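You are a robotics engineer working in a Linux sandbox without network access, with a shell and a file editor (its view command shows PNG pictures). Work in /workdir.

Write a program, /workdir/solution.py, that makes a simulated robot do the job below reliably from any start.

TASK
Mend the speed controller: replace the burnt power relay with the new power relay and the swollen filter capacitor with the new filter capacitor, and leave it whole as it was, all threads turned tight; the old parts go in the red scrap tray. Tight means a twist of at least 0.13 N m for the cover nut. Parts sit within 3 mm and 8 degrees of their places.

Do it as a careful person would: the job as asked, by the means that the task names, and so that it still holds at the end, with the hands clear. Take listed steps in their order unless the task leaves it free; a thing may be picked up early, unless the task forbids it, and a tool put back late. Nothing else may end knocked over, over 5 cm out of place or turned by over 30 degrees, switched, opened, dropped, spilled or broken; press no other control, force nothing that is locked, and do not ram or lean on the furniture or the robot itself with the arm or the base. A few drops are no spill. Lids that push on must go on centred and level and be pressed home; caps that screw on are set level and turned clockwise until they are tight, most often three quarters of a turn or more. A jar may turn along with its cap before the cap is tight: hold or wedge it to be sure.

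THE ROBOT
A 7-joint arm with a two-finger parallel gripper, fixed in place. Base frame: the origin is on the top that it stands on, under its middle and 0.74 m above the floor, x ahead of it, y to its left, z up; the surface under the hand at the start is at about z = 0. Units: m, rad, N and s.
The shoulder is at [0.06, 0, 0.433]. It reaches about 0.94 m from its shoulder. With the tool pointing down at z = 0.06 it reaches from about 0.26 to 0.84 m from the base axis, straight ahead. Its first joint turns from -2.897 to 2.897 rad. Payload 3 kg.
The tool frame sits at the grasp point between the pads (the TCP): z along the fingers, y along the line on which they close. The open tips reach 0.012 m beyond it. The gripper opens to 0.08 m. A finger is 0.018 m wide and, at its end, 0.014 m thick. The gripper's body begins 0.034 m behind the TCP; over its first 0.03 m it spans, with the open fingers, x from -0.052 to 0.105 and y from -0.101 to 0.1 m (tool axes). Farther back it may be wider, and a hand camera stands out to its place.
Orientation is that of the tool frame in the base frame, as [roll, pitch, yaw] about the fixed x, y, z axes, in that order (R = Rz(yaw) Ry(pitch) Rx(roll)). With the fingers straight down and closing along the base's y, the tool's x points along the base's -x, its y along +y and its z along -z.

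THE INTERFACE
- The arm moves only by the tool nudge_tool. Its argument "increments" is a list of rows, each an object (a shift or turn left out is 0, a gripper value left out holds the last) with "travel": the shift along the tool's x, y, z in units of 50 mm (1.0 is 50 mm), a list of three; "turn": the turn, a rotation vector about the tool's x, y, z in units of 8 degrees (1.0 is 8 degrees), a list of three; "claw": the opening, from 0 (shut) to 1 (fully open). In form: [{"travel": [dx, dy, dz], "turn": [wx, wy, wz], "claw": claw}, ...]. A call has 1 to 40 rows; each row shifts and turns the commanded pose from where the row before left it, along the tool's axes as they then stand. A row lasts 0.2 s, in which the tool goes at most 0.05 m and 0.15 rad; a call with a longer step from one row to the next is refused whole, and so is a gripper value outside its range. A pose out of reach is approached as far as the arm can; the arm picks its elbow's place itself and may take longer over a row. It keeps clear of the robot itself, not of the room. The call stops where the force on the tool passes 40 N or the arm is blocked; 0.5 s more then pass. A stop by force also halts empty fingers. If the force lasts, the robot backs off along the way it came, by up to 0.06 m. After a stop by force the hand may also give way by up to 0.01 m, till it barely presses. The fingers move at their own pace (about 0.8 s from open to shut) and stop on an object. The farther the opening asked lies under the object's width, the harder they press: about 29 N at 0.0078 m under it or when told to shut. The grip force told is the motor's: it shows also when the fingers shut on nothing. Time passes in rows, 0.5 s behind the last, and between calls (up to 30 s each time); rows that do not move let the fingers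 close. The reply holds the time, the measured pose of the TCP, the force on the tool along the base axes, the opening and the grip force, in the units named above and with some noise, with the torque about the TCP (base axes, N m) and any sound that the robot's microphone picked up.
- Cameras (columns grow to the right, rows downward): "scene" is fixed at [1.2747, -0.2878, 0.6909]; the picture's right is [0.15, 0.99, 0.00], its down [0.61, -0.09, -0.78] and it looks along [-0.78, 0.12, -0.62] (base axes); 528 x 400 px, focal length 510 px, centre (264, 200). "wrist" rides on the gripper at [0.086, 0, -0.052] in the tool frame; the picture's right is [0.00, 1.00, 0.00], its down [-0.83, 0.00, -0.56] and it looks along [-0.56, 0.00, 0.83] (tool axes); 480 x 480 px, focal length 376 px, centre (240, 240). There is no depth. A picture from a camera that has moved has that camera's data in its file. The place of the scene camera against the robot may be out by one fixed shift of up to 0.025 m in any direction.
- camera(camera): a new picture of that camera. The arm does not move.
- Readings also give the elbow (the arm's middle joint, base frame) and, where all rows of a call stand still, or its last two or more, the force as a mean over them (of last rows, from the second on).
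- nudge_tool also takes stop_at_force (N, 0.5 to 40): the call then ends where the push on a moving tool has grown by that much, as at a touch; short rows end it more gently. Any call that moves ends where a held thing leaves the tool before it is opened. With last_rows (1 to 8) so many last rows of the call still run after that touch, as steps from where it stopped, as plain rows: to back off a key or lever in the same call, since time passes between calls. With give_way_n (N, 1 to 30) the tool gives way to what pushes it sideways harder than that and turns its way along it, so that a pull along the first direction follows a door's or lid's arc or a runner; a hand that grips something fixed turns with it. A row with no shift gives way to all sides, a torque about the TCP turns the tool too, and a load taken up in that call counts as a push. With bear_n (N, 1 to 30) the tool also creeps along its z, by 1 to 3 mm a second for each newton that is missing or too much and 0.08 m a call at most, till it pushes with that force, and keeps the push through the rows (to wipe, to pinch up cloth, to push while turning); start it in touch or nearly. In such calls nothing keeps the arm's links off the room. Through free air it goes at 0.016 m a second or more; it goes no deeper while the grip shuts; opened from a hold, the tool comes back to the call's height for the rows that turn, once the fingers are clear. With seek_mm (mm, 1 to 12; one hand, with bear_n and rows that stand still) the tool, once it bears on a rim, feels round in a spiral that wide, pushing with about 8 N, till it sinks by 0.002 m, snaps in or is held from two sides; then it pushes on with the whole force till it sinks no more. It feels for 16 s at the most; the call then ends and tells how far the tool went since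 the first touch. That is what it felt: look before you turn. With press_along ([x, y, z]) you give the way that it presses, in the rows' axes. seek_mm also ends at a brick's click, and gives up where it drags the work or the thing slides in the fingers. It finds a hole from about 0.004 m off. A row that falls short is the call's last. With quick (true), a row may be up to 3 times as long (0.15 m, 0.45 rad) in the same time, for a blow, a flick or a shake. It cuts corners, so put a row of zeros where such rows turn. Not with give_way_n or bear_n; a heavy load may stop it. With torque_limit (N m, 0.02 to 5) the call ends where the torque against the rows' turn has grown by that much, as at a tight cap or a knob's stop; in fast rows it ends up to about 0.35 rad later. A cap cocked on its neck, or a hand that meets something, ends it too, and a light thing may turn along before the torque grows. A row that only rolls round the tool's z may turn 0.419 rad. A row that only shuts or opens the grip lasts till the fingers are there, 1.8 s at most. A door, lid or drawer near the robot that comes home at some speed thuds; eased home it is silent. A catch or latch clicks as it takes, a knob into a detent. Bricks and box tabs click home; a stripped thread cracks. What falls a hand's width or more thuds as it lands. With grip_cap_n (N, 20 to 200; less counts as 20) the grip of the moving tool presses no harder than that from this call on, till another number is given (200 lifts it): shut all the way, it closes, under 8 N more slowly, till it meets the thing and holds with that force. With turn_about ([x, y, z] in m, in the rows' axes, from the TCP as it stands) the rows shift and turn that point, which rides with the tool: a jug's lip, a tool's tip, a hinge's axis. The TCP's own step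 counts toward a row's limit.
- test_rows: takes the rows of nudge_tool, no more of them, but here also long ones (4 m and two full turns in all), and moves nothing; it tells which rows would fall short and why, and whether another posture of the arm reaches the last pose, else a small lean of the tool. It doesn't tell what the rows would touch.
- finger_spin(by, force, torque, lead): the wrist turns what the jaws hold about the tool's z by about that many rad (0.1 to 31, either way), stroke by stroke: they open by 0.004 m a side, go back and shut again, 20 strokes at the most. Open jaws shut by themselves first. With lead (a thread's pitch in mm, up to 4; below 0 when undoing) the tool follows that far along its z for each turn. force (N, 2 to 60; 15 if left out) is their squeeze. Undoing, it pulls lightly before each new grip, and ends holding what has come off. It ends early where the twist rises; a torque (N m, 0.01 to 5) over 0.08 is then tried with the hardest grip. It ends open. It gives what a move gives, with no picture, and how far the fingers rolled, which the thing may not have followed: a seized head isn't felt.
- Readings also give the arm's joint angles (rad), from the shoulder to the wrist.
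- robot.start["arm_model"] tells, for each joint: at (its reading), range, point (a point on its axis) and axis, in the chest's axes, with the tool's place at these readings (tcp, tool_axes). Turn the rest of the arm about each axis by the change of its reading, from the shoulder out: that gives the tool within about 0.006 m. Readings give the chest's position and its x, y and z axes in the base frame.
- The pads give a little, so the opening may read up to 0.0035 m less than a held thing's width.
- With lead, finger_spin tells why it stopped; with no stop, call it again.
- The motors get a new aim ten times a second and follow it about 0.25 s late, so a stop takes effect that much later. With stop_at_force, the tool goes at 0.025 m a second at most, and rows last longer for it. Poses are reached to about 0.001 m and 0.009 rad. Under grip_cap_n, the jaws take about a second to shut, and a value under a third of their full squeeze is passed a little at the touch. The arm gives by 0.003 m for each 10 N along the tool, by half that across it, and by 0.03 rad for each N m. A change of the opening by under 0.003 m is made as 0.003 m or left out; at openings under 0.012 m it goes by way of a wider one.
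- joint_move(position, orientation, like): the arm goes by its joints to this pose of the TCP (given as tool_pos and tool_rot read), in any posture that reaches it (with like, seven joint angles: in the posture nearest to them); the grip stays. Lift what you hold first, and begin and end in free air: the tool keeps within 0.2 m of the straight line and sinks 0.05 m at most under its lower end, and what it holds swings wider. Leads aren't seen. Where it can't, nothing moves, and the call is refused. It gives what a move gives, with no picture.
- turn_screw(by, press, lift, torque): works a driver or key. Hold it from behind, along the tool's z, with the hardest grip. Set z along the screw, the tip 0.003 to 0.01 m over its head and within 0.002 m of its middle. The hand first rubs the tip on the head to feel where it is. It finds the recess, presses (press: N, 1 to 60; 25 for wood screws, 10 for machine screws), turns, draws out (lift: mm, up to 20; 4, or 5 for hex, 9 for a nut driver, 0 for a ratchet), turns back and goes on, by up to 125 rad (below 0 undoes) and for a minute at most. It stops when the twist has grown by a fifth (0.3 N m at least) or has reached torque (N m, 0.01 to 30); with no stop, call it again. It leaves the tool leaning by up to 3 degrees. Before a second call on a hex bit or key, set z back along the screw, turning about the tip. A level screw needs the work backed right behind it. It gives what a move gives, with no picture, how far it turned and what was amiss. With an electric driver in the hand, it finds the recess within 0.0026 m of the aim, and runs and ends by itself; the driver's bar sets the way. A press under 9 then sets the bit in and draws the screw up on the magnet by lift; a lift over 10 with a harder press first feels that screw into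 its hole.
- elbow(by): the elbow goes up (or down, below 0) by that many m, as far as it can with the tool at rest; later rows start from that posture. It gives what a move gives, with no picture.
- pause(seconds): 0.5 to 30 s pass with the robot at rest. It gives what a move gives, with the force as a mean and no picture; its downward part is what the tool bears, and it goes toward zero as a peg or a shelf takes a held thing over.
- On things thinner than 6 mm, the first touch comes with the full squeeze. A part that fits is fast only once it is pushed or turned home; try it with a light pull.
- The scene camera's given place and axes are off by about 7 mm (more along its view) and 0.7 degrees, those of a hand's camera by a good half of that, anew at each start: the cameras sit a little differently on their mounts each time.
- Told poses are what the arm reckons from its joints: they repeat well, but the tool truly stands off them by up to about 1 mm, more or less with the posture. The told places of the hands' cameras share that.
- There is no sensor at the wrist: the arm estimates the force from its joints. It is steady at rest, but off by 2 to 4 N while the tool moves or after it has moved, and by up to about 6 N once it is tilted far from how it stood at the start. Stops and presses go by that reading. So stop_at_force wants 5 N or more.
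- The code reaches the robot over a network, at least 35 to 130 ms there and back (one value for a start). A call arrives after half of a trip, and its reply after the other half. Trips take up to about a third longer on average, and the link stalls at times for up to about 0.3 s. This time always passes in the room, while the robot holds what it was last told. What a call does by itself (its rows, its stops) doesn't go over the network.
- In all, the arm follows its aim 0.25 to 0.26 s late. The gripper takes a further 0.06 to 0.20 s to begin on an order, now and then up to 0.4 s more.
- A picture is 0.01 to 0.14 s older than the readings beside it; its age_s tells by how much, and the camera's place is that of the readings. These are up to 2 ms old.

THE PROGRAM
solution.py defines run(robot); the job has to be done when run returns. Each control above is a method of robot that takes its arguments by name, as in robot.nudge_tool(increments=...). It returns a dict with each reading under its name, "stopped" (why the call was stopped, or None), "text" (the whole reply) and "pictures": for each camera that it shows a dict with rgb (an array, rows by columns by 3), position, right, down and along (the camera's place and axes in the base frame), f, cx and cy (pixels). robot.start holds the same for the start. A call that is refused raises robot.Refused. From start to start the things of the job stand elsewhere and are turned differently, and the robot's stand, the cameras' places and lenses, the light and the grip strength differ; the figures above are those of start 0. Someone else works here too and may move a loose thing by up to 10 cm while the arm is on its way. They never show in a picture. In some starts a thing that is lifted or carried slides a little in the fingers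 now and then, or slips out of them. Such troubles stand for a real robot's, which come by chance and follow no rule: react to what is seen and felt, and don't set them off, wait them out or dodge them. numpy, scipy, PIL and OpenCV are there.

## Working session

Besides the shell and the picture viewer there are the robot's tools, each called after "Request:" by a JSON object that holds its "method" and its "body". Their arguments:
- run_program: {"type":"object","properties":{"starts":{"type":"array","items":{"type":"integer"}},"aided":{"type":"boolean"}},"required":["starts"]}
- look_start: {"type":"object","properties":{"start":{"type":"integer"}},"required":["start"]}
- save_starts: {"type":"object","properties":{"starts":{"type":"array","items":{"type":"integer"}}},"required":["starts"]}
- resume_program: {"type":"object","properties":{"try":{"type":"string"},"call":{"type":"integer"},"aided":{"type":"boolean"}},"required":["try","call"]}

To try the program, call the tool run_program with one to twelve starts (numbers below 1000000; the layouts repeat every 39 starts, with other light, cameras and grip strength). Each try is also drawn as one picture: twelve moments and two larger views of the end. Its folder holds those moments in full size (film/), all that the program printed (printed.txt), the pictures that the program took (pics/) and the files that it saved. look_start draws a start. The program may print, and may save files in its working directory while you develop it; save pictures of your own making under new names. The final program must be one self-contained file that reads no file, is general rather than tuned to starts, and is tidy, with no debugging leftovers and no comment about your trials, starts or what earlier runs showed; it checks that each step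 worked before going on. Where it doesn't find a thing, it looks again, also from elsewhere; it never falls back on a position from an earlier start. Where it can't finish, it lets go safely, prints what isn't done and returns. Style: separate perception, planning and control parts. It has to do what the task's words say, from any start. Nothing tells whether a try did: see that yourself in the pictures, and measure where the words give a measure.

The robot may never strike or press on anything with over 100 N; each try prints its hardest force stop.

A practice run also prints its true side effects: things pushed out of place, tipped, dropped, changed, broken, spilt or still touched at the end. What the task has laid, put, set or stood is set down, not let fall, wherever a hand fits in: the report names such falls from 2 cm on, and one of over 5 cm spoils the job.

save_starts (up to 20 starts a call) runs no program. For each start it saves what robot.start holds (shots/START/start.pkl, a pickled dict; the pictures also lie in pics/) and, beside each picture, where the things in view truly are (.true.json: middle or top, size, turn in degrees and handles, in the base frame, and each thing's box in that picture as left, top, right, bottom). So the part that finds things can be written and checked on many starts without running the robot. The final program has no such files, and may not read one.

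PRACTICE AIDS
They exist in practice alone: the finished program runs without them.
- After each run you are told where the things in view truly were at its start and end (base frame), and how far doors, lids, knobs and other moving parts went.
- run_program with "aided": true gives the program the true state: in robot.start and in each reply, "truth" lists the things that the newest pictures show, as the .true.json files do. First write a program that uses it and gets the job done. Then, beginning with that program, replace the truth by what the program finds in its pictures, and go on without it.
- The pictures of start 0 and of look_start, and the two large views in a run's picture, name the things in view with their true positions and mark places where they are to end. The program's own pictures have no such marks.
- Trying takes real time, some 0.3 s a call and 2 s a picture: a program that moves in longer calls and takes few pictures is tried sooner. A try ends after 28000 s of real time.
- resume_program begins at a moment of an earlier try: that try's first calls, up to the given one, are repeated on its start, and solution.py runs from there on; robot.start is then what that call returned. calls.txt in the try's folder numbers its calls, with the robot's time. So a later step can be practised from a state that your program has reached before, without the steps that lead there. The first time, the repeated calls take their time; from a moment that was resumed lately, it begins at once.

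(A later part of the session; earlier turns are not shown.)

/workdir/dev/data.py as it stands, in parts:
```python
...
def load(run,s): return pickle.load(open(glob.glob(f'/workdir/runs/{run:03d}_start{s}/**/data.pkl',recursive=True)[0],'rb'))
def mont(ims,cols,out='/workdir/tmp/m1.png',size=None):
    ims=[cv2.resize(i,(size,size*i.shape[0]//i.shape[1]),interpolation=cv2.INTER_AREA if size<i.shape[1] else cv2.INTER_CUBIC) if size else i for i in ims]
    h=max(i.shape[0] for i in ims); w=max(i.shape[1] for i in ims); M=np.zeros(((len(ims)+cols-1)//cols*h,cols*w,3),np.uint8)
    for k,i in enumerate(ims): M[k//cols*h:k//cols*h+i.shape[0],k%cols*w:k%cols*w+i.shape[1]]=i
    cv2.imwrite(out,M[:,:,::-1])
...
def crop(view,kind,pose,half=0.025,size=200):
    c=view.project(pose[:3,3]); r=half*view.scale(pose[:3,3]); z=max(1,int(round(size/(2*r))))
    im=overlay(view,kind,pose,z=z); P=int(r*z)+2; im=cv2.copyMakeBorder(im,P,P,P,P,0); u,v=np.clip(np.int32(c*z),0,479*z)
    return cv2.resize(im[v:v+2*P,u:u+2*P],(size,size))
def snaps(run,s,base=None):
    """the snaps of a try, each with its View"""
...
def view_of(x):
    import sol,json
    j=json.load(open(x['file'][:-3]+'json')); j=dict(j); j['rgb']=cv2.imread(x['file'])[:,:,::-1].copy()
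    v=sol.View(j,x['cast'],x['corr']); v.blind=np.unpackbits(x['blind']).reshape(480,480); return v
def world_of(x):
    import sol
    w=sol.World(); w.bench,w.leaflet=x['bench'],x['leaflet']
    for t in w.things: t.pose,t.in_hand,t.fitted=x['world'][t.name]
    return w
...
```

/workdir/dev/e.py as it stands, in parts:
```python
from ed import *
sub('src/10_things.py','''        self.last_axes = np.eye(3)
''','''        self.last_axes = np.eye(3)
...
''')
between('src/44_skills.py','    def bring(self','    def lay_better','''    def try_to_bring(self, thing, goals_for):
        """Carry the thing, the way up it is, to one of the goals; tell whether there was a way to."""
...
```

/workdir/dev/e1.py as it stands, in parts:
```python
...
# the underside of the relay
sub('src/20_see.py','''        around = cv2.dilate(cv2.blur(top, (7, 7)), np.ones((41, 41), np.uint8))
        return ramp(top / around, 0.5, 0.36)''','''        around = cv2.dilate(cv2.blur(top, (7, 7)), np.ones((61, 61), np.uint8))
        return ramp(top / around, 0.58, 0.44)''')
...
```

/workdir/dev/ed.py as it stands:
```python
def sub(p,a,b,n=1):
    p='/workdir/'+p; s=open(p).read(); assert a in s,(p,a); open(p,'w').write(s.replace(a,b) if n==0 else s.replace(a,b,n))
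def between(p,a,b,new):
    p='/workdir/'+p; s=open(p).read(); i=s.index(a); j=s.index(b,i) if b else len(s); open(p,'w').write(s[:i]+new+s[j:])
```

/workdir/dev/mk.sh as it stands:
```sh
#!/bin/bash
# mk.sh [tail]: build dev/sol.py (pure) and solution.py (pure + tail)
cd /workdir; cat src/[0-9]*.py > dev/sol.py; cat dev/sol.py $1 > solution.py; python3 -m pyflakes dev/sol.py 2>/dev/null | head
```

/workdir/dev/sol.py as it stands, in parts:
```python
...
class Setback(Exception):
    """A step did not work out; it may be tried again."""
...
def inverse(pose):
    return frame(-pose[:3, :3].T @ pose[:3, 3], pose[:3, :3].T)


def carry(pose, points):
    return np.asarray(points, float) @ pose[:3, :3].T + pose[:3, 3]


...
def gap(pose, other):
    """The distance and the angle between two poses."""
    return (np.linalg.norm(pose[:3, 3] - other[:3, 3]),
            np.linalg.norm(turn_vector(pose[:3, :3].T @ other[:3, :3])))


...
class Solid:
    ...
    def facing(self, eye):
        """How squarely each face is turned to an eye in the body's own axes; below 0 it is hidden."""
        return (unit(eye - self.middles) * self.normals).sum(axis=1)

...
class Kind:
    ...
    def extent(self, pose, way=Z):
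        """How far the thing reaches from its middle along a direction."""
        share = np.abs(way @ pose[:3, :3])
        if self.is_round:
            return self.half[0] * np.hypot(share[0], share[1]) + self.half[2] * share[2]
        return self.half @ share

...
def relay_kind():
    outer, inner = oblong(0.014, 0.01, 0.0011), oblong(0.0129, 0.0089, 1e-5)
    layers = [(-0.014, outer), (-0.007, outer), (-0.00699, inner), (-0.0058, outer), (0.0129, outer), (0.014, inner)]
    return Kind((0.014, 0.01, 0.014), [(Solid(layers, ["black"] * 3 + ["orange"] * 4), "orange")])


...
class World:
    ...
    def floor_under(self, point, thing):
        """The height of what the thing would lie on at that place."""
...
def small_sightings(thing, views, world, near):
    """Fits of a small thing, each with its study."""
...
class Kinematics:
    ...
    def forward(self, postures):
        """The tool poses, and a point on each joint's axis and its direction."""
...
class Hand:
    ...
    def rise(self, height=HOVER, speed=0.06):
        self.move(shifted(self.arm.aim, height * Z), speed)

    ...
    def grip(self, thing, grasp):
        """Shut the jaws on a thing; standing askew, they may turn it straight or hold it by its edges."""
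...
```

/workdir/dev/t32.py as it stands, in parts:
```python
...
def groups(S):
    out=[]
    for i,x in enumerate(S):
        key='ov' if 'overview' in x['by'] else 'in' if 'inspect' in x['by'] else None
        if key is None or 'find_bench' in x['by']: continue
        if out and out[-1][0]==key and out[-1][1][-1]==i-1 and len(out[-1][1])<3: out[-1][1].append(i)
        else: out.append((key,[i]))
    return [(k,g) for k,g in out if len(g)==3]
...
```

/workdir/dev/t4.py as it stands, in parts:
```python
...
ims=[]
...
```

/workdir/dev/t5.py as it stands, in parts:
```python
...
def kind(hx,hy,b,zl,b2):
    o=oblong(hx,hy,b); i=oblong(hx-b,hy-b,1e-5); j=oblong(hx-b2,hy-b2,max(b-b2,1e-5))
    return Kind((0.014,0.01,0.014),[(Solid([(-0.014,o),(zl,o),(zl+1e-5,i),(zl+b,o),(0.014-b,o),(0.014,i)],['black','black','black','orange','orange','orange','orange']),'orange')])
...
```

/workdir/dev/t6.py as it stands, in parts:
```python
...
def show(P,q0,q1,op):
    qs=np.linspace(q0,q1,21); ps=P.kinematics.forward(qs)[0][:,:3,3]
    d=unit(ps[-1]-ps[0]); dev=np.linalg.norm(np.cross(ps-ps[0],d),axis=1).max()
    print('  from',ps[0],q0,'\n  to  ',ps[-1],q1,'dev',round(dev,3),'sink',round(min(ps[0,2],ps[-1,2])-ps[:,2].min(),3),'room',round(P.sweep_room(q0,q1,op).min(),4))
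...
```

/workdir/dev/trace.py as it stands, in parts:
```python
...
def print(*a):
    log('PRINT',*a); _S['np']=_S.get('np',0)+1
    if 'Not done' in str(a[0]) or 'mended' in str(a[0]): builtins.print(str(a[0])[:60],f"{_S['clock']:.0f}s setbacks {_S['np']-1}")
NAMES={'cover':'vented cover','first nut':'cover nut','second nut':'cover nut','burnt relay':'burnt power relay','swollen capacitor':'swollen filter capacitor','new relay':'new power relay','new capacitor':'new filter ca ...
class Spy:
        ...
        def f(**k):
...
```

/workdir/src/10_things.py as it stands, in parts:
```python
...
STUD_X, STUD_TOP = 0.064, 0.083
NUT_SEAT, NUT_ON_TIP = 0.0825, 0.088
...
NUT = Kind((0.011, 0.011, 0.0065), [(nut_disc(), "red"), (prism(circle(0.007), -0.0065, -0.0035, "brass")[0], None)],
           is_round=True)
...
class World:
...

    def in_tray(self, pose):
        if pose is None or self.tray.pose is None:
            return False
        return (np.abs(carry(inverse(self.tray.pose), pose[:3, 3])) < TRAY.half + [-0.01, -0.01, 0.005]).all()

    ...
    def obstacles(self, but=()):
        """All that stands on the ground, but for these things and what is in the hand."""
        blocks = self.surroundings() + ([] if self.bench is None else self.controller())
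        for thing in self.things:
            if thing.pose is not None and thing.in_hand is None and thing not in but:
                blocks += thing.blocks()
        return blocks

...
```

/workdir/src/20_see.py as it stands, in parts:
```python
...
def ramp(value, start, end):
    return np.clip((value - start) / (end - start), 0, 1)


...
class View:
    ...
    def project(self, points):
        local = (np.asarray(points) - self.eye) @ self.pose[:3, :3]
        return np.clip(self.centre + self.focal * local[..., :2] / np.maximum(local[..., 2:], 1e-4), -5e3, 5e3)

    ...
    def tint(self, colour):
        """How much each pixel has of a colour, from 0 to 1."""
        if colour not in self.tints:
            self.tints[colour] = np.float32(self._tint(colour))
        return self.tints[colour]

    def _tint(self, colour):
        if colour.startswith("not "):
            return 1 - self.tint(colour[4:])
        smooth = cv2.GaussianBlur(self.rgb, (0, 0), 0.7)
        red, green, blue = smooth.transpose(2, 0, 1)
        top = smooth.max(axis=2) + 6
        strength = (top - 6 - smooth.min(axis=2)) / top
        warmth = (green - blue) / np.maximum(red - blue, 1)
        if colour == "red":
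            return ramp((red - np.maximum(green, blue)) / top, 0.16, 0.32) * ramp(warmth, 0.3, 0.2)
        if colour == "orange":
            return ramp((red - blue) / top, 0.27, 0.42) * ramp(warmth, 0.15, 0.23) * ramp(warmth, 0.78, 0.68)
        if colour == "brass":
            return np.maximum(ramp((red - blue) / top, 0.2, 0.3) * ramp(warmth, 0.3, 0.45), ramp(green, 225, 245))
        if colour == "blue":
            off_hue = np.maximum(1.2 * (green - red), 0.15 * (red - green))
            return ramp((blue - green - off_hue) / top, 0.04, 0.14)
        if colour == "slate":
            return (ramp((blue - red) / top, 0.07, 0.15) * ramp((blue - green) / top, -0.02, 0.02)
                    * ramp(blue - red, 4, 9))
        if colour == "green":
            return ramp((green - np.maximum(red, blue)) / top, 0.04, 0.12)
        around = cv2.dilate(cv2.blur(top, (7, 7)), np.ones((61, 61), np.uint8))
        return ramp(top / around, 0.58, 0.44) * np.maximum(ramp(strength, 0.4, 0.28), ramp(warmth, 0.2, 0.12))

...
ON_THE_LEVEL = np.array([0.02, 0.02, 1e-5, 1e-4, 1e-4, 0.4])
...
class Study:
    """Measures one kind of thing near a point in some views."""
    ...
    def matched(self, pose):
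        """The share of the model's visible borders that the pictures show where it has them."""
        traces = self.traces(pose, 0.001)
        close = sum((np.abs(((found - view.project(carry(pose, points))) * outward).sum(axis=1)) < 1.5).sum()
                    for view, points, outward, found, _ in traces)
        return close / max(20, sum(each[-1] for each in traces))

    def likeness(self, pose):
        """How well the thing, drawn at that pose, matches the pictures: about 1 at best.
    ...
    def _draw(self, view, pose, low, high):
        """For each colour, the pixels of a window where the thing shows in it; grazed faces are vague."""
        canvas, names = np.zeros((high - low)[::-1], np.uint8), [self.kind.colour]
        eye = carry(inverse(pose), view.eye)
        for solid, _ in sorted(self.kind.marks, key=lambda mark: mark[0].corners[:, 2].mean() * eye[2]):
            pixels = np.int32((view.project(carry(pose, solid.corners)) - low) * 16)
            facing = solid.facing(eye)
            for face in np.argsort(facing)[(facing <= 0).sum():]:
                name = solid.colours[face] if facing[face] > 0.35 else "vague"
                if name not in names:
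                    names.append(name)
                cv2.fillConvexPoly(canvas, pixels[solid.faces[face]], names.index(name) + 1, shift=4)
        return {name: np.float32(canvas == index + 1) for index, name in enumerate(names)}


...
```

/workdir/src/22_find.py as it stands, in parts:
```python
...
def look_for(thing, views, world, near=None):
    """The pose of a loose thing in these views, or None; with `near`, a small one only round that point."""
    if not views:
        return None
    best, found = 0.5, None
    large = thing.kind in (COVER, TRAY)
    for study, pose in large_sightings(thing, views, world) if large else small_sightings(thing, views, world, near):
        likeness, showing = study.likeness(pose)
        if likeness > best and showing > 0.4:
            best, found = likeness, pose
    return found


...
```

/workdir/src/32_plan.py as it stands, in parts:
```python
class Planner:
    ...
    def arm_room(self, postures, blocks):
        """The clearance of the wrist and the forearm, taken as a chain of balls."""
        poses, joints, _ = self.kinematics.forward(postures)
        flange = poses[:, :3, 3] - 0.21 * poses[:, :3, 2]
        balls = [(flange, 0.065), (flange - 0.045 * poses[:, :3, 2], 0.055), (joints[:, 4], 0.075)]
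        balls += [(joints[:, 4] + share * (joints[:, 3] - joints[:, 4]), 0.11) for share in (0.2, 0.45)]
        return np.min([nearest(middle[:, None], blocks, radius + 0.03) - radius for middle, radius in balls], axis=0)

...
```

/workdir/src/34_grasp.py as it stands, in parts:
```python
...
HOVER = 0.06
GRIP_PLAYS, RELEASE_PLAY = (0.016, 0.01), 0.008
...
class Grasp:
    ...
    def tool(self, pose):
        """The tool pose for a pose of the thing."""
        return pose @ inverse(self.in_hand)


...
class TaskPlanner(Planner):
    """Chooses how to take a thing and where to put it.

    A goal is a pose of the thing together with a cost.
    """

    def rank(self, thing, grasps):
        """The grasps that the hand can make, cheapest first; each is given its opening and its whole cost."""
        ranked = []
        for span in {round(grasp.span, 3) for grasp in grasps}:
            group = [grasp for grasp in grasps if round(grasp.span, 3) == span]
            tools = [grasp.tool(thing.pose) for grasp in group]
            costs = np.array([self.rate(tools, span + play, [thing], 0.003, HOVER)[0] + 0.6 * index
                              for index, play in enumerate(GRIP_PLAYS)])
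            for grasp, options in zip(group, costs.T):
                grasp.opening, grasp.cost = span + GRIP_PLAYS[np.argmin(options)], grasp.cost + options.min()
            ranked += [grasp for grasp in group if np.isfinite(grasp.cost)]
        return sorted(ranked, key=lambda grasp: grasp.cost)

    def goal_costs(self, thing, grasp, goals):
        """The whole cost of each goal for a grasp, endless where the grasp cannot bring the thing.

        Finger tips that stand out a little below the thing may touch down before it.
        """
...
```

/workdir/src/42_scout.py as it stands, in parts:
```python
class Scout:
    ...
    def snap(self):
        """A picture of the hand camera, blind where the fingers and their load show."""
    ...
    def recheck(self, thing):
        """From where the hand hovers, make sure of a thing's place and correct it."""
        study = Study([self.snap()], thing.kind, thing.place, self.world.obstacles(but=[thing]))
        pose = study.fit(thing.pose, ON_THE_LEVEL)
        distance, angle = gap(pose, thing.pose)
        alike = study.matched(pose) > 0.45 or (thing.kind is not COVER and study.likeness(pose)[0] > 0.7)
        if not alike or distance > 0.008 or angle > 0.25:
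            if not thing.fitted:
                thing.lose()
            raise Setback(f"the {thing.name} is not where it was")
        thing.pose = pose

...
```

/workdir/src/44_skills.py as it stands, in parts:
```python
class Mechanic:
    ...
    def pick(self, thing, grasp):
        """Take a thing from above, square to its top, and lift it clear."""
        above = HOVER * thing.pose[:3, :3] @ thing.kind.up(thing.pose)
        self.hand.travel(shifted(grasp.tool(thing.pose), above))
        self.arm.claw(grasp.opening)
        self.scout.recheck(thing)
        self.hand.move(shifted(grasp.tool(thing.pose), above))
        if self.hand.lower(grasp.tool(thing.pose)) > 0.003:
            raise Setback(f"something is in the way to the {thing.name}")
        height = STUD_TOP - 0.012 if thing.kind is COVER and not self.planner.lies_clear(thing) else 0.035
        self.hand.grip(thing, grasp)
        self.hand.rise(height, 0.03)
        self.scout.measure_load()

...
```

```bash
cd /workdir/dev && cat > t33.py <<'E'
import sys,importlib,numpy as np,pickle,os
from data import *
import sol
from multiprocessing import Pool
from t32 import groups
def one(a):
    run,s=a; res=[]
    try: S=snaps(run,s)
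    except Exception: return res
    nov={}
    for key,g in groups(S):
      G=[S[i] for i in g]; x=G[-1]; views=None
      for name in NAMES_:
        pose,ih,fit=x['world'][name]
        trs=[q for y in G for q in y['truth'] if q['name']==NAMES[name]]
        if fit or ih is not None or not trs: continue
        if name.endswith('nut'):
            if pose is None: continue
            trs.sort(key=lambda q:np.linalg.norm(pose[:3,3]-q['centre']))
        tr=trs[0]; c=np.array(tr['centre'])
        views=views or [view_of(y) for y in G]
        if key=='in' and (pose is None or np.linalg.norm(views[-1].project(c)-[240,200])>40): continue
        if key=='ov':
            nov[name]=nov.get(name,0)+1
            if nov[name]>1 and tr['tilt']<150: continue
        w=world_of(x); t=[t for t in w.things if t.name==name][0]; t.pose=None
        R=[(*st.likeness(p),st.matched(p),p) for st,p in sol.small_sightings(t,views,w,c if key=='in' else None)]
        res.append(dict(run=run,s=s,call=x['call'],key=key,name=name,tilt=tr['tilt'],c=c,R=R))
    return res
NAMES_=['new relay','new capacitor','first nut','second nut','burnt relay','swollen capacitor']
if __name__=='__main__':
    J=[(28,s) for s in (69,44,45,46,47,54,42,39,40,50,65)]+[(26,s) for s in (12,15,20,21,23,24,25,26,27,28,29,30)]+[(27,s) for s in (31,32,33,34,35,36,37,38,4,9)]
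    with Pool(2) as p: out=sum(p.imap(one,J),[])
    pickle.dump(out,open(sys.argv[1],'wb'))
E
cat > e2.py <<'E'
from ed import *
sub('src/20_see.py','''np.ones((61, 61), np.uint8))
        return ramp(top / around, 0.58, 0.44)''','''np.ones((41, 41), np.uint8))
        return ramp(top / around, 0.5, 0.36)''')
sub('src/10_things.py','''["black"] * 3 + ["orange"] * 4''','''["dull", "black", "black"] + ["orange"] * 4''')
E
python3 e2.py; cd ..; dev/mk.sh dev/trace.py; cd dev; time python3 t33.py ../tmp/s1.pkl
cat > t34.py <<'E'
import pickle,sys,numpy as np
D=pickle.load(open(sys.argv[1],'rb'))
def up(p): return np.degrees(np.arccos(np.clip(p[2,2],-1,1)))
for wgt in map(float,sys.argv[2:]):
    print('weight',wgt); M={}
    for d in D:
        R=[r for r in d['R'] if r[1]>0.4 and r[0]>0.5]
        tl=d['tilt']
        good=[r for r in R if np.linalg.norm(r[3][:3,3]-d['c'])<0.004 and abs(up(r[3])-tl)<20]
        sc=lambda r:r[0]+wgt*r[2]
        k=(d['name'].replace('first ','').replace('second ',''),d['key'],int(round(tl/90)))
        if not good: M.setdefault(k,[]).append((-9 if R else np.nan,d)); continue
        g=max(good,key=sc)
        bad=[r for r in R if r[3][:3,2]@g[3][:3,2]<0.7 or np.linalg.norm(r[3][:3,3]-g[3][:3,3])>0.012]
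        M.setdefault(k,[]).append((sc(g)-max([sc(r) for r in bad],default=0),d))
    for k in sorted(M):
        v=np.array([m for m,_ in M[k]]); f=np.sort(v[v>-9])
        print(' ',k,len(v),'lost',np.isnan(v).sum(),'wrong',(v==-9).sum(),f[:6].round(2),[(d['run'],d['s'],d['call']) for m,d in M[k] if m<0.05][:4])
E
python3 t34.py ../tmp/s1.pkl 0 0.5 1
```

```text
weight 0.0
  ('burnt relay', 'in', 0) 28 lost 0 wrong 0 [0.06 0.07 0.07 0.08 0.08 0.08] []
  ('burnt relay', 'in', 1) 8 lost 0 wrong 0 [0.14 0.15 0.24 0.25 0.25 0.25] []
  ('burnt relay', 'in', 2) 2 lost 0 wrong 0 [0.62 0.78] []
  ('burnt relay', 'ov', 0) 31 lost 0 wrong 2 [-0.32 -0.31 -0.31 -0.29 -0.28 -0.28] [(28, 44, 359), (28, 45, 250), (28, 46, 220), (28, 47, 320)]
  ('burnt relay', 'ov', 1) 1 lost 0 wrong 0 [-0.09] [(27, 9, 289)]
  ('burnt relay', 'ov', 2) 16 lost 6 wrong 3 [0.63 0.67 0.71 0.71 0.71 0.71] [(27, 32, 238), (27, 32, 350), (27, 32, 541)]
  ('new capacitor', 'in', 0) 36 lost 0 wrong 0 [0.27 0.28 0.28 0.29 0.29 0.29] []
  ('new capacitor', 'in', 1) 59 lost 0 wrong 0 [0.01 0.01 0.03 0.05 0.07 0.08] [(28, 40, 485), (28, 40, 513), (26, 20, 361), (27, 36, 478)]
  ('new capacitor', 'in', 2) 2 lost 0 wrong 0 [0.17 0.23] []
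  ('new capacitor', 'ov', 0) 3 lost 0 wrong 0 [0.65 0.65 0.73] []
  ('new capacitor', 'ov', 1) 30 lost 0 wrong 1 [-0.02  0.    0.    0.    0.    0.  ] [(28, 69, 165), (28, 44, 99), (28, 45, 162), (28, 47, 98)]
  ('new capacitor', 'ov', 2) 1 lost 0 wrong 0 [0.13] []
  ('new relay', 'in', 0) 43 lost 0 wrong 0 [-0.07 -0.01  0.02  0.03  0.04  0.04] [(28, 44, 466), (28, 39, 303), (28, 50, 327), (26, 20, 285)]
  ('new relay', 'in', 1) 80 lost 0 wrong 0 [0.2  0.22 0.22 0.22 0.22 0.23] []
  ('new relay', 'in', 2) 5 lost 0 wrong 0 [0.89 0.9  0.91 0.91 0.93] []
  ('new relay', 'ov', 1) 33 lost 0 wrong 1 [0.04 0.1  0.14 0.15 0.17 0.17] [(28, 39, 97), (27, 36, 199)]
  ('new relay', 'ov', 2) 24 lost 12 wrong 5 [0.37 0.55 0.72 0.72 0.78 0.79] [(27, 31, 367), (27, 31, 397), (27, 31, 427), (27, 31, 457)]
  ('nut', 'in', 0) 80 lost 0 wrong 0 [0.07 0.08 0.11 0.11 0.11 0.11] []
  ('nut', 'in', 1) 3 lost 0 wrong 0 [0.2  0.37 0.41] []
  ('nut', 'in', 2) 5 lost 0 wrong 0 [0.27 0.27 0.27 0.27 0.36] []
  ('nut', 'ov', 0) 66 lost 0 wrong 1 [-0.04 -0.01 -0.    0.    0.01  0.01] [(28, 44, 181), (28, 45, 162), (28, 46, 164), (28, 46, 164)]
  ('swollen capacitor', 'in', 0) 27 lost 0 wrong 0 [0.23 0.24 0.24 0.24 0.25 0.25] []
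  ('swollen capacitor', 'in', 1) 2 lost 0 wrong 0 [0.02 0.17] [(28, 42, 498)]
  ('swollen capacitor', 'ov', 0) 29 lost 1 wrong 1 [-0.4  -0.37 -0.36 -0.28 -0.27 -0.26] [(28, 45, 486), (28, 54, 463), (28, 39, 453), (28, 40, 440)]
  ('swollen capacitor', 'ov', 1) 1 lost 0 wrong 0 [0.05] []
weight 0.5
  ('burnt relay', 'in', 0) 28 lost 0 wrong 0 [0.03 0.06 0.08 0.09 0.1  0.16] [(28, 46, 229)]
  ('burnt relay', 'in', 1) 8 lost 0 wrong 0 [0.17 0.18 0.24 0.28 0.29 0.29] []
  ('burnt relay', 'in', 2) 2 lost 0 wrong 0 [0.77 0.94] []
  ('burnt relay', 'ov', 0) 31 lost 0 wrong 2 [-0.3  -0.29 -0.28 -0.26 -0.26 -0.25] [(28, 44, 359), (28, 45, 250), (28, 46, 220), (28, 47, 320)]
  ('burnt relay', 'ov', 1) 1 lost 0 wrong 0 [-0.09] [(27, 9, 289)]
  ('burnt relay', 'ov', 2) 16 lost 6 wrong 3 [0.79 0.84 0.9  0.94 0.95 0.97] [(27, 32, 238), (27, 32, 350), (27, 32, 541)]
  ('new capacitor', 'in', 0) 36 lost 0 wrong 0 [0.28 0.3  0.3  0.3  0.3  0.31] []
  ('new capacitor', 'in', 1) 59 lost 0 wrong 0 [0.01 0.01 0.05 0.06 0.11 0.12] [(28, 40, 485), (28, 40, 513)]
  ('new capacitor', 'in', 2) 2 lost 0 wrong 0 [0.3  0.53] []
  ('new capacitor', 'ov', 0) 3 lost 0 wrong 0 [0.92 1.06 1.12] []
  ('new capacitor', 'ov', 1) 30 lost 0 wrong 1 [-0.17  0.    0.01  0.01  0.02  0.02] [(28, 69, 165), (28, 44, 99), (28, 45, 162), (28, 40, 211)]
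  ('new capacitor', 'ov', 2) 1 lost 0 wrong 0 [0.25] []
  ('new relay', 'in', 0) 43 lost 0 wrong 0 [-0.05  0.04  0.04  0.04  0.05  0.07] [(28, 44, 466), (28, 39, 303), (26, 29, 289), (27, 31, 331)]
  ('new relay', 'in', 1) 80 lost 0 wrong 0 [0.19 0.23 0.23 0.23 0.23 0.24] []
  ('new relay', 'in', 2) 5 lost 0 wrong 0 [1.05 1.08 1.09 1.09 1.09] []
  ('new relay', 'ov', 1) 33 lost 0 wrong 1 [0.04 0.14 0.17 0.18 0.18 0.18] [(28, 39, 97), (27, 36, 199)]
  ('new relay', 'ov', 2) 24 lost 12 wrong 5 [0.63 0.72 0.85 0.89 0.92 0.93] [(27, 31, 367), (27, 31, 397), (27, 31, 427), (27, 31, 457)]
  ('nut', 'in', 0) 80 lost 0 wrong 0 [0.22 0.23 0.23 0.26 0.27 0.28] []
  ('nut', 'in', 1) 3 lost 0 wrong 0 [0.22 0.37 0.45] []
  ('nut', 'in', 2) 5 lost 0 wrong 0 [0.34 0.34 0.34 0.34 0.52] []
  ('nut', 'ov', 0) 66 lost 0 wrong 1 [-0.06 -0.04  0.02  0.02  0.03  0.03] [(28, 44, 181), (28, 45, 162), (28, 46, 164), (28, 54, 163)]
  ('swollen capacitor', 'in', 0) 27 lost 0 wrong 0 [0.25 0.26 0.27 0.28 0.28 0.28] []
  ('swollen capacitor', 'in', 1) 2 lost 0 wrong 0 [0.01 0.21] [(28, 42, 498)]
  ('swollen capacitor', 'ov', 0) 29 lost 1 wrong 1 [-0.54 -0.47 -0.45 -0.38 -0.38 -0.35] [(28, 45, 486), (28, 54, 463), (28, 39, 453), (28, 40, 440)]
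  ('swollen capacitor', 'ov', 1) 1 lost 0 wrong 0 [0.] [(28, 42, 489)]
weight 1.0
  ('burnt relay', 'in', 0) 28 lost 0 wrong 0 [-0.03  0.02  0.09  0.1   0.13  0.21] [(28, 46, 229), (26, 15, 289)]
  ('burnt relay', 'in', 1) 8 lost 0 wrong 0 [0.2  0.21 0.25 0.31 0.31 0.32] []
  ('burnt relay', 'in', 2) 2 lost 0 wrong 0 [0.91 1.09] []
  ('burnt relay', 'ov', 0) 31 lost 0 wrong 2 [-0.33 -0.28 -0.27 -0.26 -0.23 -0.19] [(28, 44, 359), (28, 45, 250), (28, 46, 220), (28, 47, 320)]
  ('burnt relay', 'ov', 1) 1 lost 0 wrong 0 [-0.09] [(27, 9, 289)]
  ('burnt relay', 'ov', 2) 16 lost 6 wrong 3 [0.96 1.01 1.09 1.18 1.18 1.22] [(27, 32, 238), (27, 32, 350), (27, 32, 541)]
  ('new capacitor', 'in', 0) 36 lost 0 wrong 0 [0.28 0.3  0.31 0.32 0.32 0.32] []
  ('new capacitor', 'in', 1) 59 lost 0 wrong 0 [0.01 0.01 0.06 0.09 0.13 0.14] [(28, 40, 485), (28, 40, 513)]
  ('new capacitor', 'in', 2) 2 lost 0 wrong 0 [0.44 0.81] []
  ('new capacitor', 'ov', 0) 3 lost 0 wrong 0 [1.19 1.47 1.51] []
  ('new capacitor', 'ov', 1) 30 lost 0 wrong 1 [-0.32  0.    0.01  0.01  0.02  0.04] [(28, 69, 165), (26, 21, 214), (26, 27, 165), (26, 30, 166)]
  ('new capacitor', 'ov', 2) 1 lost 0 wrong 0 [0.37] []
  ('new relay', 'in', 0) 43 lost 0 wrong 0 [-0.03  0.04  0.05  0.07  0.08  0.09] [(28, 44, 466), (28, 39, 303), (26, 29, 289)]
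  ('new relay', 'in', 1) 80 lost 0 wrong 0 [0.16 0.2  0.2  0.22 0.22 0.23] []
  ('new relay', 'in', 2) 5 lost 0 wrong 0 [1.22 1.26 1.26 1.26 1.28] []
  ('new relay', 'ov', 1) 33 lost 0 wrong 1 [0.04 0.14 0.15 0.19 0.19 0.19] [(28, 39, 97), (27, 36, 199)]
  ('new relay', 'ov', 2) 24 lost 12 wrong 5 [0.88 0.89 0.99 1.05 1.06 1.07] [(27, 31, 367), (27, 31, 397), (27, 31, 427), (27, 31, 457)]
  ('nut', 'in', 0) 80 lost 0 wrong 0 [0.35 0.35 0.39 0.41 0.41 0.42] []
  ('nut', 'in', 1) 3 lost 0 wrong 0 [0.24 0.36 0.49] []
  ('nut', 'in', 2) 5 lost 0 wrong 0 [0.41 0.41 0.41 0.42 0.69] []
  ('nut', 'ov', 0) 66 lost 0 wrong 1 [-0.09 -0.08  0.    0.04  0.05  0.05] [(28, 44, 181), (28, 45, 162), (28, 54, 163), (27, 32, 162)]
  ('swollen capacitor', 'in', 0) 27 lost 0 wrong 0 [0.27 0.27 0.29 0.29 0.3  0.31] []
  ('swollen capacitor', 'in', 1) 2 lost 0 wrong 0 [0.   0.25] [(28, 42, 498)]
  ('swollen capacitor', 'ov', 0) 29 lost 1 wrong 1 [-0.69 -0.57 -0.56 -0.51 -0.48 -0.43] [(28, 45, 486), (28, 54, 463), (28, 39, 453), (28, 40, 440)]
  ('swollen capacitor', 'ov', 1) 1 lost 0 wrong 0 [0.05] []
real	3m28.264s
user	6m40.610s
sys	0m4.782s
```

```bash
cd /workdir/dev && cat > t35.py <<'E'
import pickle,sys,numpy as np,cv2,sol
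from data import *
from t32 import groups
D=pickle.load(open('../tmp/s1.pkl','rb')); ims=[]
for key in ((28,44,466),(28,39,303),(26,29,289)):
    d=[d for d in D if (d['run'],d['s'],d['call'])==key and d['name']=='new relay'][0]
    S=[x for x in snaps(*key[:2]) if x['call']<=key[2]][-3:]; views=[view_of(x) for x in S]; w=world_of(S[-1])
    R=sorted(d['R'],key=lambda r:-r[0]); g=[r for r in R if r[3][2,2]>0.9][0]; b=[r for r in R if r[3][2,2]<0.7][0]
    print(key,np.round(g[:3],2),np.round(b[:3],2),b[3][:3,2].round(1),((b[3]-g[3])[:3,3]*1000).round())
    for v in views:
        ims.append(crop(v,sol.RELAY,g[3],0.03,150)); ims.append(crop(v,sol.RELAY,b[3],0.03,150))
        rgb=v.rgb; v.rgb=np.dstack([v.tint('orange'),0*v.tint('orange'),v.tint('black')])*255; t=v.tints
        ims.append(crop(v,sol.RELAY,g[3],0.03,150)); v.rgb=rgb
mont(ims,9)
E
python3 t35.py
```

```text
(28, 44, 466) [0.85 1.04 0.97] [0.82 1.03 0.95] [-0.5 -0.9 -0. ] [2. 4. 3.]
(28, 39, 303) [0.88 1.03 0.88] [0.84 1.03 0.89] [-0.9 -0.5 -0. ] [3. 2. 3.]
(26, 29, 289) [0.86 1.04 0.97] [0.93 1.04 0.93] [-0.5  0.9  0. ] [ 2. -3.  3.]
```

View /workdir/tmp/m1.png

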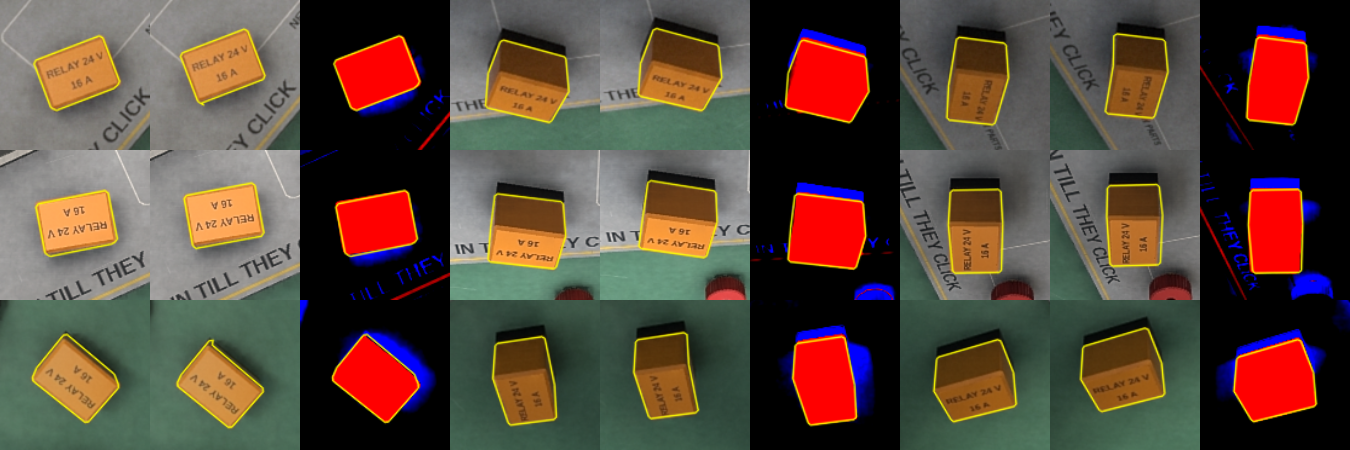

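```bash
cd /workdir/dev && cat > e3.py <<'E'
from ed import *
sub('src/20_see.py','''            facing = solid.facing(eye)
            for face in np.argsort(facing)[(facing <= 0).sum():]:
''','''            facing, far_first = solid.facing(eye), np.argsort(-np.linalg.norm(solid.middles - eye, axis=1))
            for face in far_first[facing[far_first] > 0]:
''')
E
python3 e3.py; cd ..; dev/mk.sh dev/trace.py; cd dev
sed -i 's/R=\[(\*st.likeness(p),st.matched(p),p) for/R=[(*st.likeness(p),st.matched(p),p,p[2,3]-t.kind.extent(p)-w.floor_under(p[:3,3],t)) for/' t33.py
time python3 t33.py ../tmp/s2.pkl
cat > t34.py <<'E'
import pickle,sys,numpy as np
D=pickle.load(open(sys.argv[1],'rb'))
def up(p): return np.degrees(np.arccos(np.clip(p[2,2],-1,1)))
for a in sys.argv[2:]:
    wgt,fl=map(float,a.split(','))
    print('weight',wgt,fl); M={}
    for d in D:
        if d['key']=='ov' and not d['name'].startswith('new') and not d['name'].endswith('nut'): continue
        R=[r for r in d['R'] if r[1]>0.4 and r[0]>0.5]
        tl=d['tilt']
        good=[r for r in R if np.linalg.norm(r[3][:3,3]-d['c'])<0.004 and abs(up(r[3])-tl)<20]
        sc=lambda r:r[0]+wgt*r[2]-fl*np.clip((abs(r[4])-0.002)/0.003,0,1)
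        k=(d['name'].replace('first ','').replace('second ',''),d['key'],int(round(tl/90)))
        if not good: M.setdefault(k,[]).append((-9 if R else np.nan,d)); continue
        g=max(good,key=sc)
        bad=[r for r in R if r[3][:3,2]@g[3][:3,2]<0.7 or np.linalg.norm(r[3][:3,3]-g[3][:3,3])>0.012]
        M.setdefault(k,[]).append((sc(g)-max([sc(r) for r in bad],default=0),d))
    for k in sorted(M):
        v=np.array([m for m,_ in M[k]]); f=np.sort(v[v>-9])
        print(' ',*k,len(v),'lost',np.isnan(v).sum(),'wrong',(v==-9).sum(),f[:5].round(2),*[f"{d['run']}/{d['s']}/{d['call']}" for m,d in M[k] if m<0.05][:3])
E
python3 t34.py ../tmp/s2.pkl 0,0 0,0.15 0.3,0.15
```

```text
weight 0.0 0.0
  burnt relay in 0 28 lost 0 wrong 0 [0.14 0.14 0.15 0.16 0.17]
  burnt relay in 1 8 lost 0 wrong 0 [0.07 0.13 0.23 0.23 0.24]
  burnt relay in 2 2 lost 0 wrong 0 [0.7  0.88]
  new capacitor in 0 36 lost 0 wrong 0 [0.27 0.28 0.28 0.29 0.29]
  new capacitor in 1 59 lost 0 wrong 0 [0.01 0.01 0.03 0.05 0.07] 28/40/485 28/40/513 26/20/361
  new capacitor in 2 2 lost 0 wrong 0 [0.17 0.23]
  new capacitor ov 0 3 lost 0 wrong 0 [0.65 0.65 0.73]
  new capacitor ov 1 30 lost 0 wrong 1 [-0.03  0.    0.    0.    0.  ] 28/69/165 28/44/99 28/45/162
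  new capacitor ov 2 1 lost 0 wrong 0 [0.13]
  new relay in 0 43 lost 0 wrong 0 [0.06 0.09 0.11 0.15 0.17]
  new relay in 1 80 lost 0 wrong 0 [0.11 0.12 0.13 0.13 0.14]
  new relay in 2 5 lost 0 wrong 0 [0.93 0.93 0.94 0.94 0.95]
  new relay ov 1 33 lost 0 wrong 1 [-0.01  0.02  0.02  0.05  0.05] 28/46/164 26/20/165 26/25/163
  new relay ov 2 24 lost 13 wrong 5 [0.6  0.65 0.75 0.75 0.76] 27/31/367 27/31/397 27/31/427
  nut in 0 80 lost 0 wrong 0 [0.07 0.08 0.11 0.11 0.11]
  nut in 1 3 lost 0 wrong 0 [0.2  0.37 0.41]
  nut in 2 5 lost 0 wrong 0 [0.27 0.27 0.27 0.28 0.36]
  nut ov 0 66 lost 0 wrong 1 [-0.04 -0.01 -0.    0.    0.01] 28/44/181 28/45/162 28/46/164
  swollen capacitor in 0 27 lost 0 wrong 0 [0.23 0.24 0.24 0.24 0.25]
  swollen capacitor in 1 2 lost 0 wrong 0 [0.02 0.17] 28/42/498
weight 0.0 0.15
  burnt relay in 0 28 lost 0 wrong 0 [0.16 0.16 0.18 0.19 0.21]
  burnt relay in 1 8 lost 0 wrong 0 [0.22 0.23 0.23 0.24 0.24]
  burnt relay in 2 2 lost 0 wrong 0 [0.7  0.88]
  new capacitor in 0 36 lost 0 wrong 0 [0.27 0.28 0.28 0.29 0.29]
  new capacitor in 1 59 lost 0 wrong 0 [-0.02  0.01  0.01  0.03  0.05] 28/40/485 28/40/513 26/20/361
  new capacitor in 2 2 lost 0 wrong 0 [0.17 0.24]
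  new capacitor ov 0 3 lost 0 wrong 0 [0.65 0.65 0.73]
  new capacitor ov 1 30 lost 0 wrong 1 [0. 0. 0. 0. 0.] 28/69/165 28/44/99 28/45/162
  new capacitor ov 2 1 lost 0 wrong 0 [0.13]
  new relay in 0 43 lost 0 wrong 0 [0.12 0.15 0.17 0.19 0.2 ]
  new relay in 1 80 lost 0 wrong 0 [0.26 0.27 0.27 0.28 0.28]
  new relay in 2 5 lost 0 wrong 0 [0.93 0.93 0.94 0.94 0.95]
  new relay ov 1 33 lost 0 wrong 1 [0.06 0.07 0.09 0.1  0.13] 27/36/199
  new relay ov 2 24 lost 13 wrong 5 [0.6  0.65 0.75 0.75 0.76] 27/31/367 27/31/397 27/31/427
  nut in 0 80 lost 0 wrong 0 [-0.03 -0.01  0.    0.01  0.04] 28/39/544 28/39/580 28/40/905
  nut in 1 3 lost 0 wrong 0 [0.2  0.37 0.41]
  nut in 2 5 lost 0 wrong 0 [0.3  0.3  0.31 0.32 0.36]
  nut ov 0 66 lost 0 wrong 1 [-0.04 -0.01 -0.    0.    0.01] 28/44/181 28/45/162 28/46/164
  swollen capacitor in 0 27 lost 0 wrong 0 [0.23 0.24 0.24 0.24 0.25]
  swollen capacitor in 1 2 lost 0 wrong 0 [0.02 0.17] 28/42/498
weight 0.3 0.15
  burnt relay in 0 28 lost 0 wrong 0 [0.24 0.27 0.28 0.29 0.29]
  burnt relay in 1 8 lost 0 wrong 0 [0.23 0.24 0.25 0.25 0.26]
  burnt relay in 2 2 lost 0 wrong 0 [0.79 0.98]
  new capacitor in 0 36 lost 0 wrong 0 [0.28 0.29 0.29 0.3  0.3 ]
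  new capacitor in 1 59 lost 0 wrong 0 [0.01 0.01 0.05 0.05 0.09] 28/40/485 28/40/513 26/20/361
  new capacitor in 2 2 lost 0 wrong 0 [0.25 0.44]
  new capacitor ov 0 3 lost 0 wrong 0 [0.81 0.89 0.96]
  new capacitor ov 1 30 lost 0 wrong 1 [0.   0.01 0.01 0.01 0.02] 28/69/165 28/44/99 28/45/162
  new capacitor ov 2 1 lost 0 wrong 0 [0.2]
  new relay in 0 43 lost 0 wrong 0 [0.2  0.26 0.27 0.27 0.28]
  new relay in 1 80 lost 0 wrong 0 [0.26 0.29 0.29 0.3  0.3 ]
  new relay in 2 5 lost 0 wrong 0 [1.04 1.04 1.04 1.04 1.05]
  new relay ov 1 33 lost 0 wrong 1 [0.06 0.12 0.14 0.14 0.15] 27/36/199
  new relay ov 2 24 lost 13 wrong 5 [0.68 0.75 0.82 0.85 0.89] 27/31/367 27/31/397 27/31/427
  nut in 0 80 lost 0 wrong 0 [0.07 0.08 0.1  0.11 0.12]
  nut in 1 3 lost 0 wrong 0 [0.21 0.37 0.43]
  nut in 2 5 lost 0 wrong 0 [0.34 0.35 0.35 0.37 0.46]
  nut ov 0 66 lost 0 wrong 1 [-0.05 -0.03  0.01  0.02  0.03] 28/44/181 28/45/162 28/54/163
  swollen capacitor in 0 27 lost 0 wrong 0 [0.24 0.25 0.26 0.26 0.27]
  swollen capacitor in 1 2 lost 0 wrong 0 [0.01 0.19] 28/42/498
real	4m3.762s
user	7m41.011s
sys	0m3.816s
```

```bash
cd /workdir/dev && cat > e4.py <<'E'
from ed import *
sub('src/22_find.py','''    """The pose of a loose thing in these views, or None; with `near`, a small one only round that point."""
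    if not views:
        return None
    best, found = 0.5, None
''','''    """The pose of a loose thing in these views, or None; with `near`, a small one only round that point.

    Of poses that look alike, those count for less in which it does not touch its floor.
    """
    if not views:
        return None
    best, found = -np.inf, None
''')
sub('src/22_find.py','''        if likeness > best and showing > 0.4:
            best, found = likeness, pose
''','''        floating = abs(pose[2, 3] - thing.kind.extent(pose) - world.floor_under(pose[:3, 3], thing))
        worth = likeness + 0.3 * study.matched(pose) - 0.15 * ramp(floating, 0.002, 0.005)
        if likeness > 0.5 and showing > 0.4 and worth > best:
            best, found = worth, pose
''')
E
python3 e4.py; cd ..; dev/mk.sh dev/trace.py; cd dev; python3 - <<'E'
import pickle,numpy as np
D=pickle.load(open('../tmp/s2.pkl','rb'))
for d in D:
    if d['name']=='new relay' and d['key']=='ov' and (d['tilt']>150 or (d['run'],d['s'])==(27,36)):
        R=sorted([r for r in d['R'] if r[1]>0.4],key=lambda r:-r[0]); g=[r for r in R if np.linalg.norm(r[3][:3,3]-d['c'])<0.025]
        f=lambda R:'-' if not R else f"l{R[0][0]:.2f} m{R[0][2]:.2f} d{np.linalg.norm(R[0][3][:3,3]-d['c'])*1000:.0f} z{R[0][3][2,2]:.1f} fl{R[0][4]*1000:.0f}"
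        print(d['run'],d['s'],d['call'],d['c'],f(R),'| near',f(g))
E
```

```text
28 69 258 [0.657 0.337 0.022] l0.41 m0.19 d88 z-0.0 fl0 | near l0.09 m0.17 d14 z-0.0 fl-0
28 69 267 [0.657 0.337 0.022] l0.44 m0.13 d493 z0.0 fl0 | near -
28 69 276 [0.657 0.337 0.022] l0.75 m0.68 d1 z-1.0 fl0 | near l0.75 m0.68 d1 z-1.0 fl0
28 69 313 [0.584 0.315 0.022] l0.75 m0.25 d2 z-1.0 fl-0 | near l0.75 m0.25 d2 z-1.0 fl-0
28 69 322 [0.584 0.315 0.022] l0.46 m0.10 d434 z0.0 fl0 | near -
28 69 331 [0.584 0.315 0.022] l0.37 m0.23 d8 z1.0 fl0 | near l0.37 m0.23 d8 z1.0 fl0
28 69 340 [0.584 0.315 0.022] l0.38 m0.18 d22 z-0.0 fl-0 | near l0.38 m0.18 d22 z-0.0 fl-0
28 69 366 [0.584 0.315 0.022] l0.65 m0.33 d2 z-1.0 fl-0 | near l0.65 m0.33 d2 z-1.0 fl-0
28 69 375 [0.584 0.315 0.022] l0.45 m0.09 d434 z0.0 fl0 | near -
28 69 384 [0.584 0.315 0.022] l0.37 m0.22 d10 z1.0 fl0 | near l0.37 m0.22 d10 z1.0 fl0
28 69 393 [0.584 0.315 0.022] l0.43 m0.44 d13 z-0.1 fl-4 | near l0.43 m0.44 d13 z-0.1 fl-4
28 69 405 [0.584 0.315 0.022] l0.60 m0.26 d3 z-1.0 fl-0 | near l0.60 m0.26 d3 z-1.0 fl-0
28 69 431 [0.584 0.315 0.022] l0.80 m0.31 d2 z-1.0 fl-0 | near l0.80 m0.31 d2 z-1.0 fl-0
28 69 457 [0.584 0.315 0.022] l0.76 m0.29 d2 z-1.0 fl-0 | near l0.76 m0.29 d2 z-1.0 fl-0
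27 31 358 [ 0.19   1.341 -0.726] l0.44 m0.13 d1463 z-0.0 fl-0 | near -
27 31 367 [ 0.19   1.341 -0.726] l0.58 m0.38 d1462 z0.0 fl-0 | near -
27 31 388 [ 0.19   1.341 -0.726] l0.33 m0.15 d1459 z-0.0 fl0 | near -
27 31 397 [ 0.19   1.341 -0.726] l0.57 m0.17 d1457 z0.0 fl-0 | near -
27 31 418 [ 0.19   1.341 -0.726] l0.35 m0.18 d1460 z0.0 fl-0 | near -
27 31 427 [ 0.19   1.341 -0.726] l0.57 m0.26 d1459 z-0.0 fl-0 | near -
27 31 448 [ 0.19   1.341 -0.726] l0.39 m0.15 d1459 z-0.0 fl0 | near -
27 31 457 [ 0.19   1.341 -0.726] l0.58 m0.15 d1457 z0.0 fl-0 | near -
27 31 478 [ 0.19   1.341 -0.726] l0.34 m0.16 d1461 z-0.0 fl-0 | near -
27 31 487 [ 0.19   1.341 -0.726] l0.58 m0.39 d1462 z0.0 fl-0 | near -
27 36 199 [0.702 0.343 0.018] l0.93 m0.98 d5 z0.0 fl0 | near l0.93 m0.98 d5 z0.0 fl0
```

```bash
cd /workdir/dev && cat > e5.py <<'E'
from ed import *
sub('src/42_scout.py','''        """From where the hand hovers, make sure of a thing's place and correct it."""
        study = Study([self.snap()], thing.kind, thing.place, self.world.obstacles(but=[thing]))
        pose = study.fit(thing.pose, ON_THE_LEVEL)
''','''        """From where the hand hovers, make sure of a thing's place and correct it, if its colour can show."""
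        study = Study([self.snap()], thing.kind, thing.place, self.world.obstacles(but=[thing]))
        if not study.likeness(thing.pose)[1]:
            return
        pose = study.fit(thing.pose, ON_THE_LEVEL)
''')
sub('src/32_plan.py','''        poses, joints, _ = self.kinematics.forward(postures)
''','''        poses, joints, axes = self.kinematics.forward(postures)
''')
sub('src/32_plan.py','''        balls += [(joints[:, 4] + share''','''        balls += [(joints[:, 4] + side * axes[:, 5], 0.064) for side in (-0.04, 0.06)]
        balls += [(joints[:, 4] + share''')
# memory of failed approaches
sub('src/34_grasp.py','''    A goal is a pose of the thing together with a cost.
    """

''','''    A goal is a pose of the thing together with a cost.
    """

    def __init__(self, kinematics, world):
        super().__init__(kinematics, world)
        self.failed_grips = []

    def misgiving(self, tool):
        """A cost for gripping in a pose much like one that has failed; after two failures it is ruled out."""
        gaps = [gap(tool, other) for other in self.failed_grips]
        return (0, 4, np.inf)[min(2, sum(distance < 0.012 and angle < 0.25 for distance, angle in gaps))]

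''')
sub('src/34_grasp.py','''            for grasp, options in zip(group, costs.T):
                grasp.opening, grasp.cost = span + GRIP_PLAYS[np.argmin(options)], grasp.cost + options.min()
''','''            for grasp, tool, options in zip(group, tools, costs.T):
                grasp.opening = span + GRIP_PLAYS[np.argmin(options)]
                grasp.cost += options.min() + self.misgiving(tool)
''')
sub('src/44_skills.py','''        above = HOVER * thing.pose[:3, :3] @ thing.kind.up(thing.pose)
        self.hand.travel''','''        if thing.kind is NUT and self.world.on_stud(thing):
            thing.fitted = True
            raise Setback(f"the {thing.name} sits on a stud and may have caught on its thread")
        self.planner.failed_grips.append(grasp.tool(thing.pose))
        above = HOVER * thing.pose[:3, :3] @ thing.kind.up(thing.pose)
        self.hand.travel''')
sub('src/44_skills.py','''        self.hand.grip(thing, grasp)
        self.hand.rise(height, 0.03)''','''        self.hand.grip(thing, grasp)
        self.planner.failed_grips.pop()
        self.hand.rise(height, 0.03)''')
sub('src/10_things.py','''    def in_tray(self, pose):''','''    def on_stud(self, nut):
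        x, y, z = carry(inverse(self.bench), nut.place)
        return nut.upright and np.hypot(abs(x) - STUD_X, y) < 0.005 and z > NUT_SEAT - 0.004

    def in_tray(self, pose):''')
E
python3 e5.py; cd ..; dev/mk.sh dev/trace.py; cd dev; python3 t31.py 2>&1 | grep room; grep -n "Grasp(" -r ../src | head
```

```text
room [-0.005] [0.03] [0.018]
../src/44_skills.py:269:                self.hand.hold(nut, Grasp(in_hand, 2 * NUT.half[0], Z), in_hand)
../src/34_grasp.py:72:                grasps.append(Grasp(inverse(tool) @ pose, width, ups[-1] @ pose[:3, :3], cost, askew * DEG, span))
```

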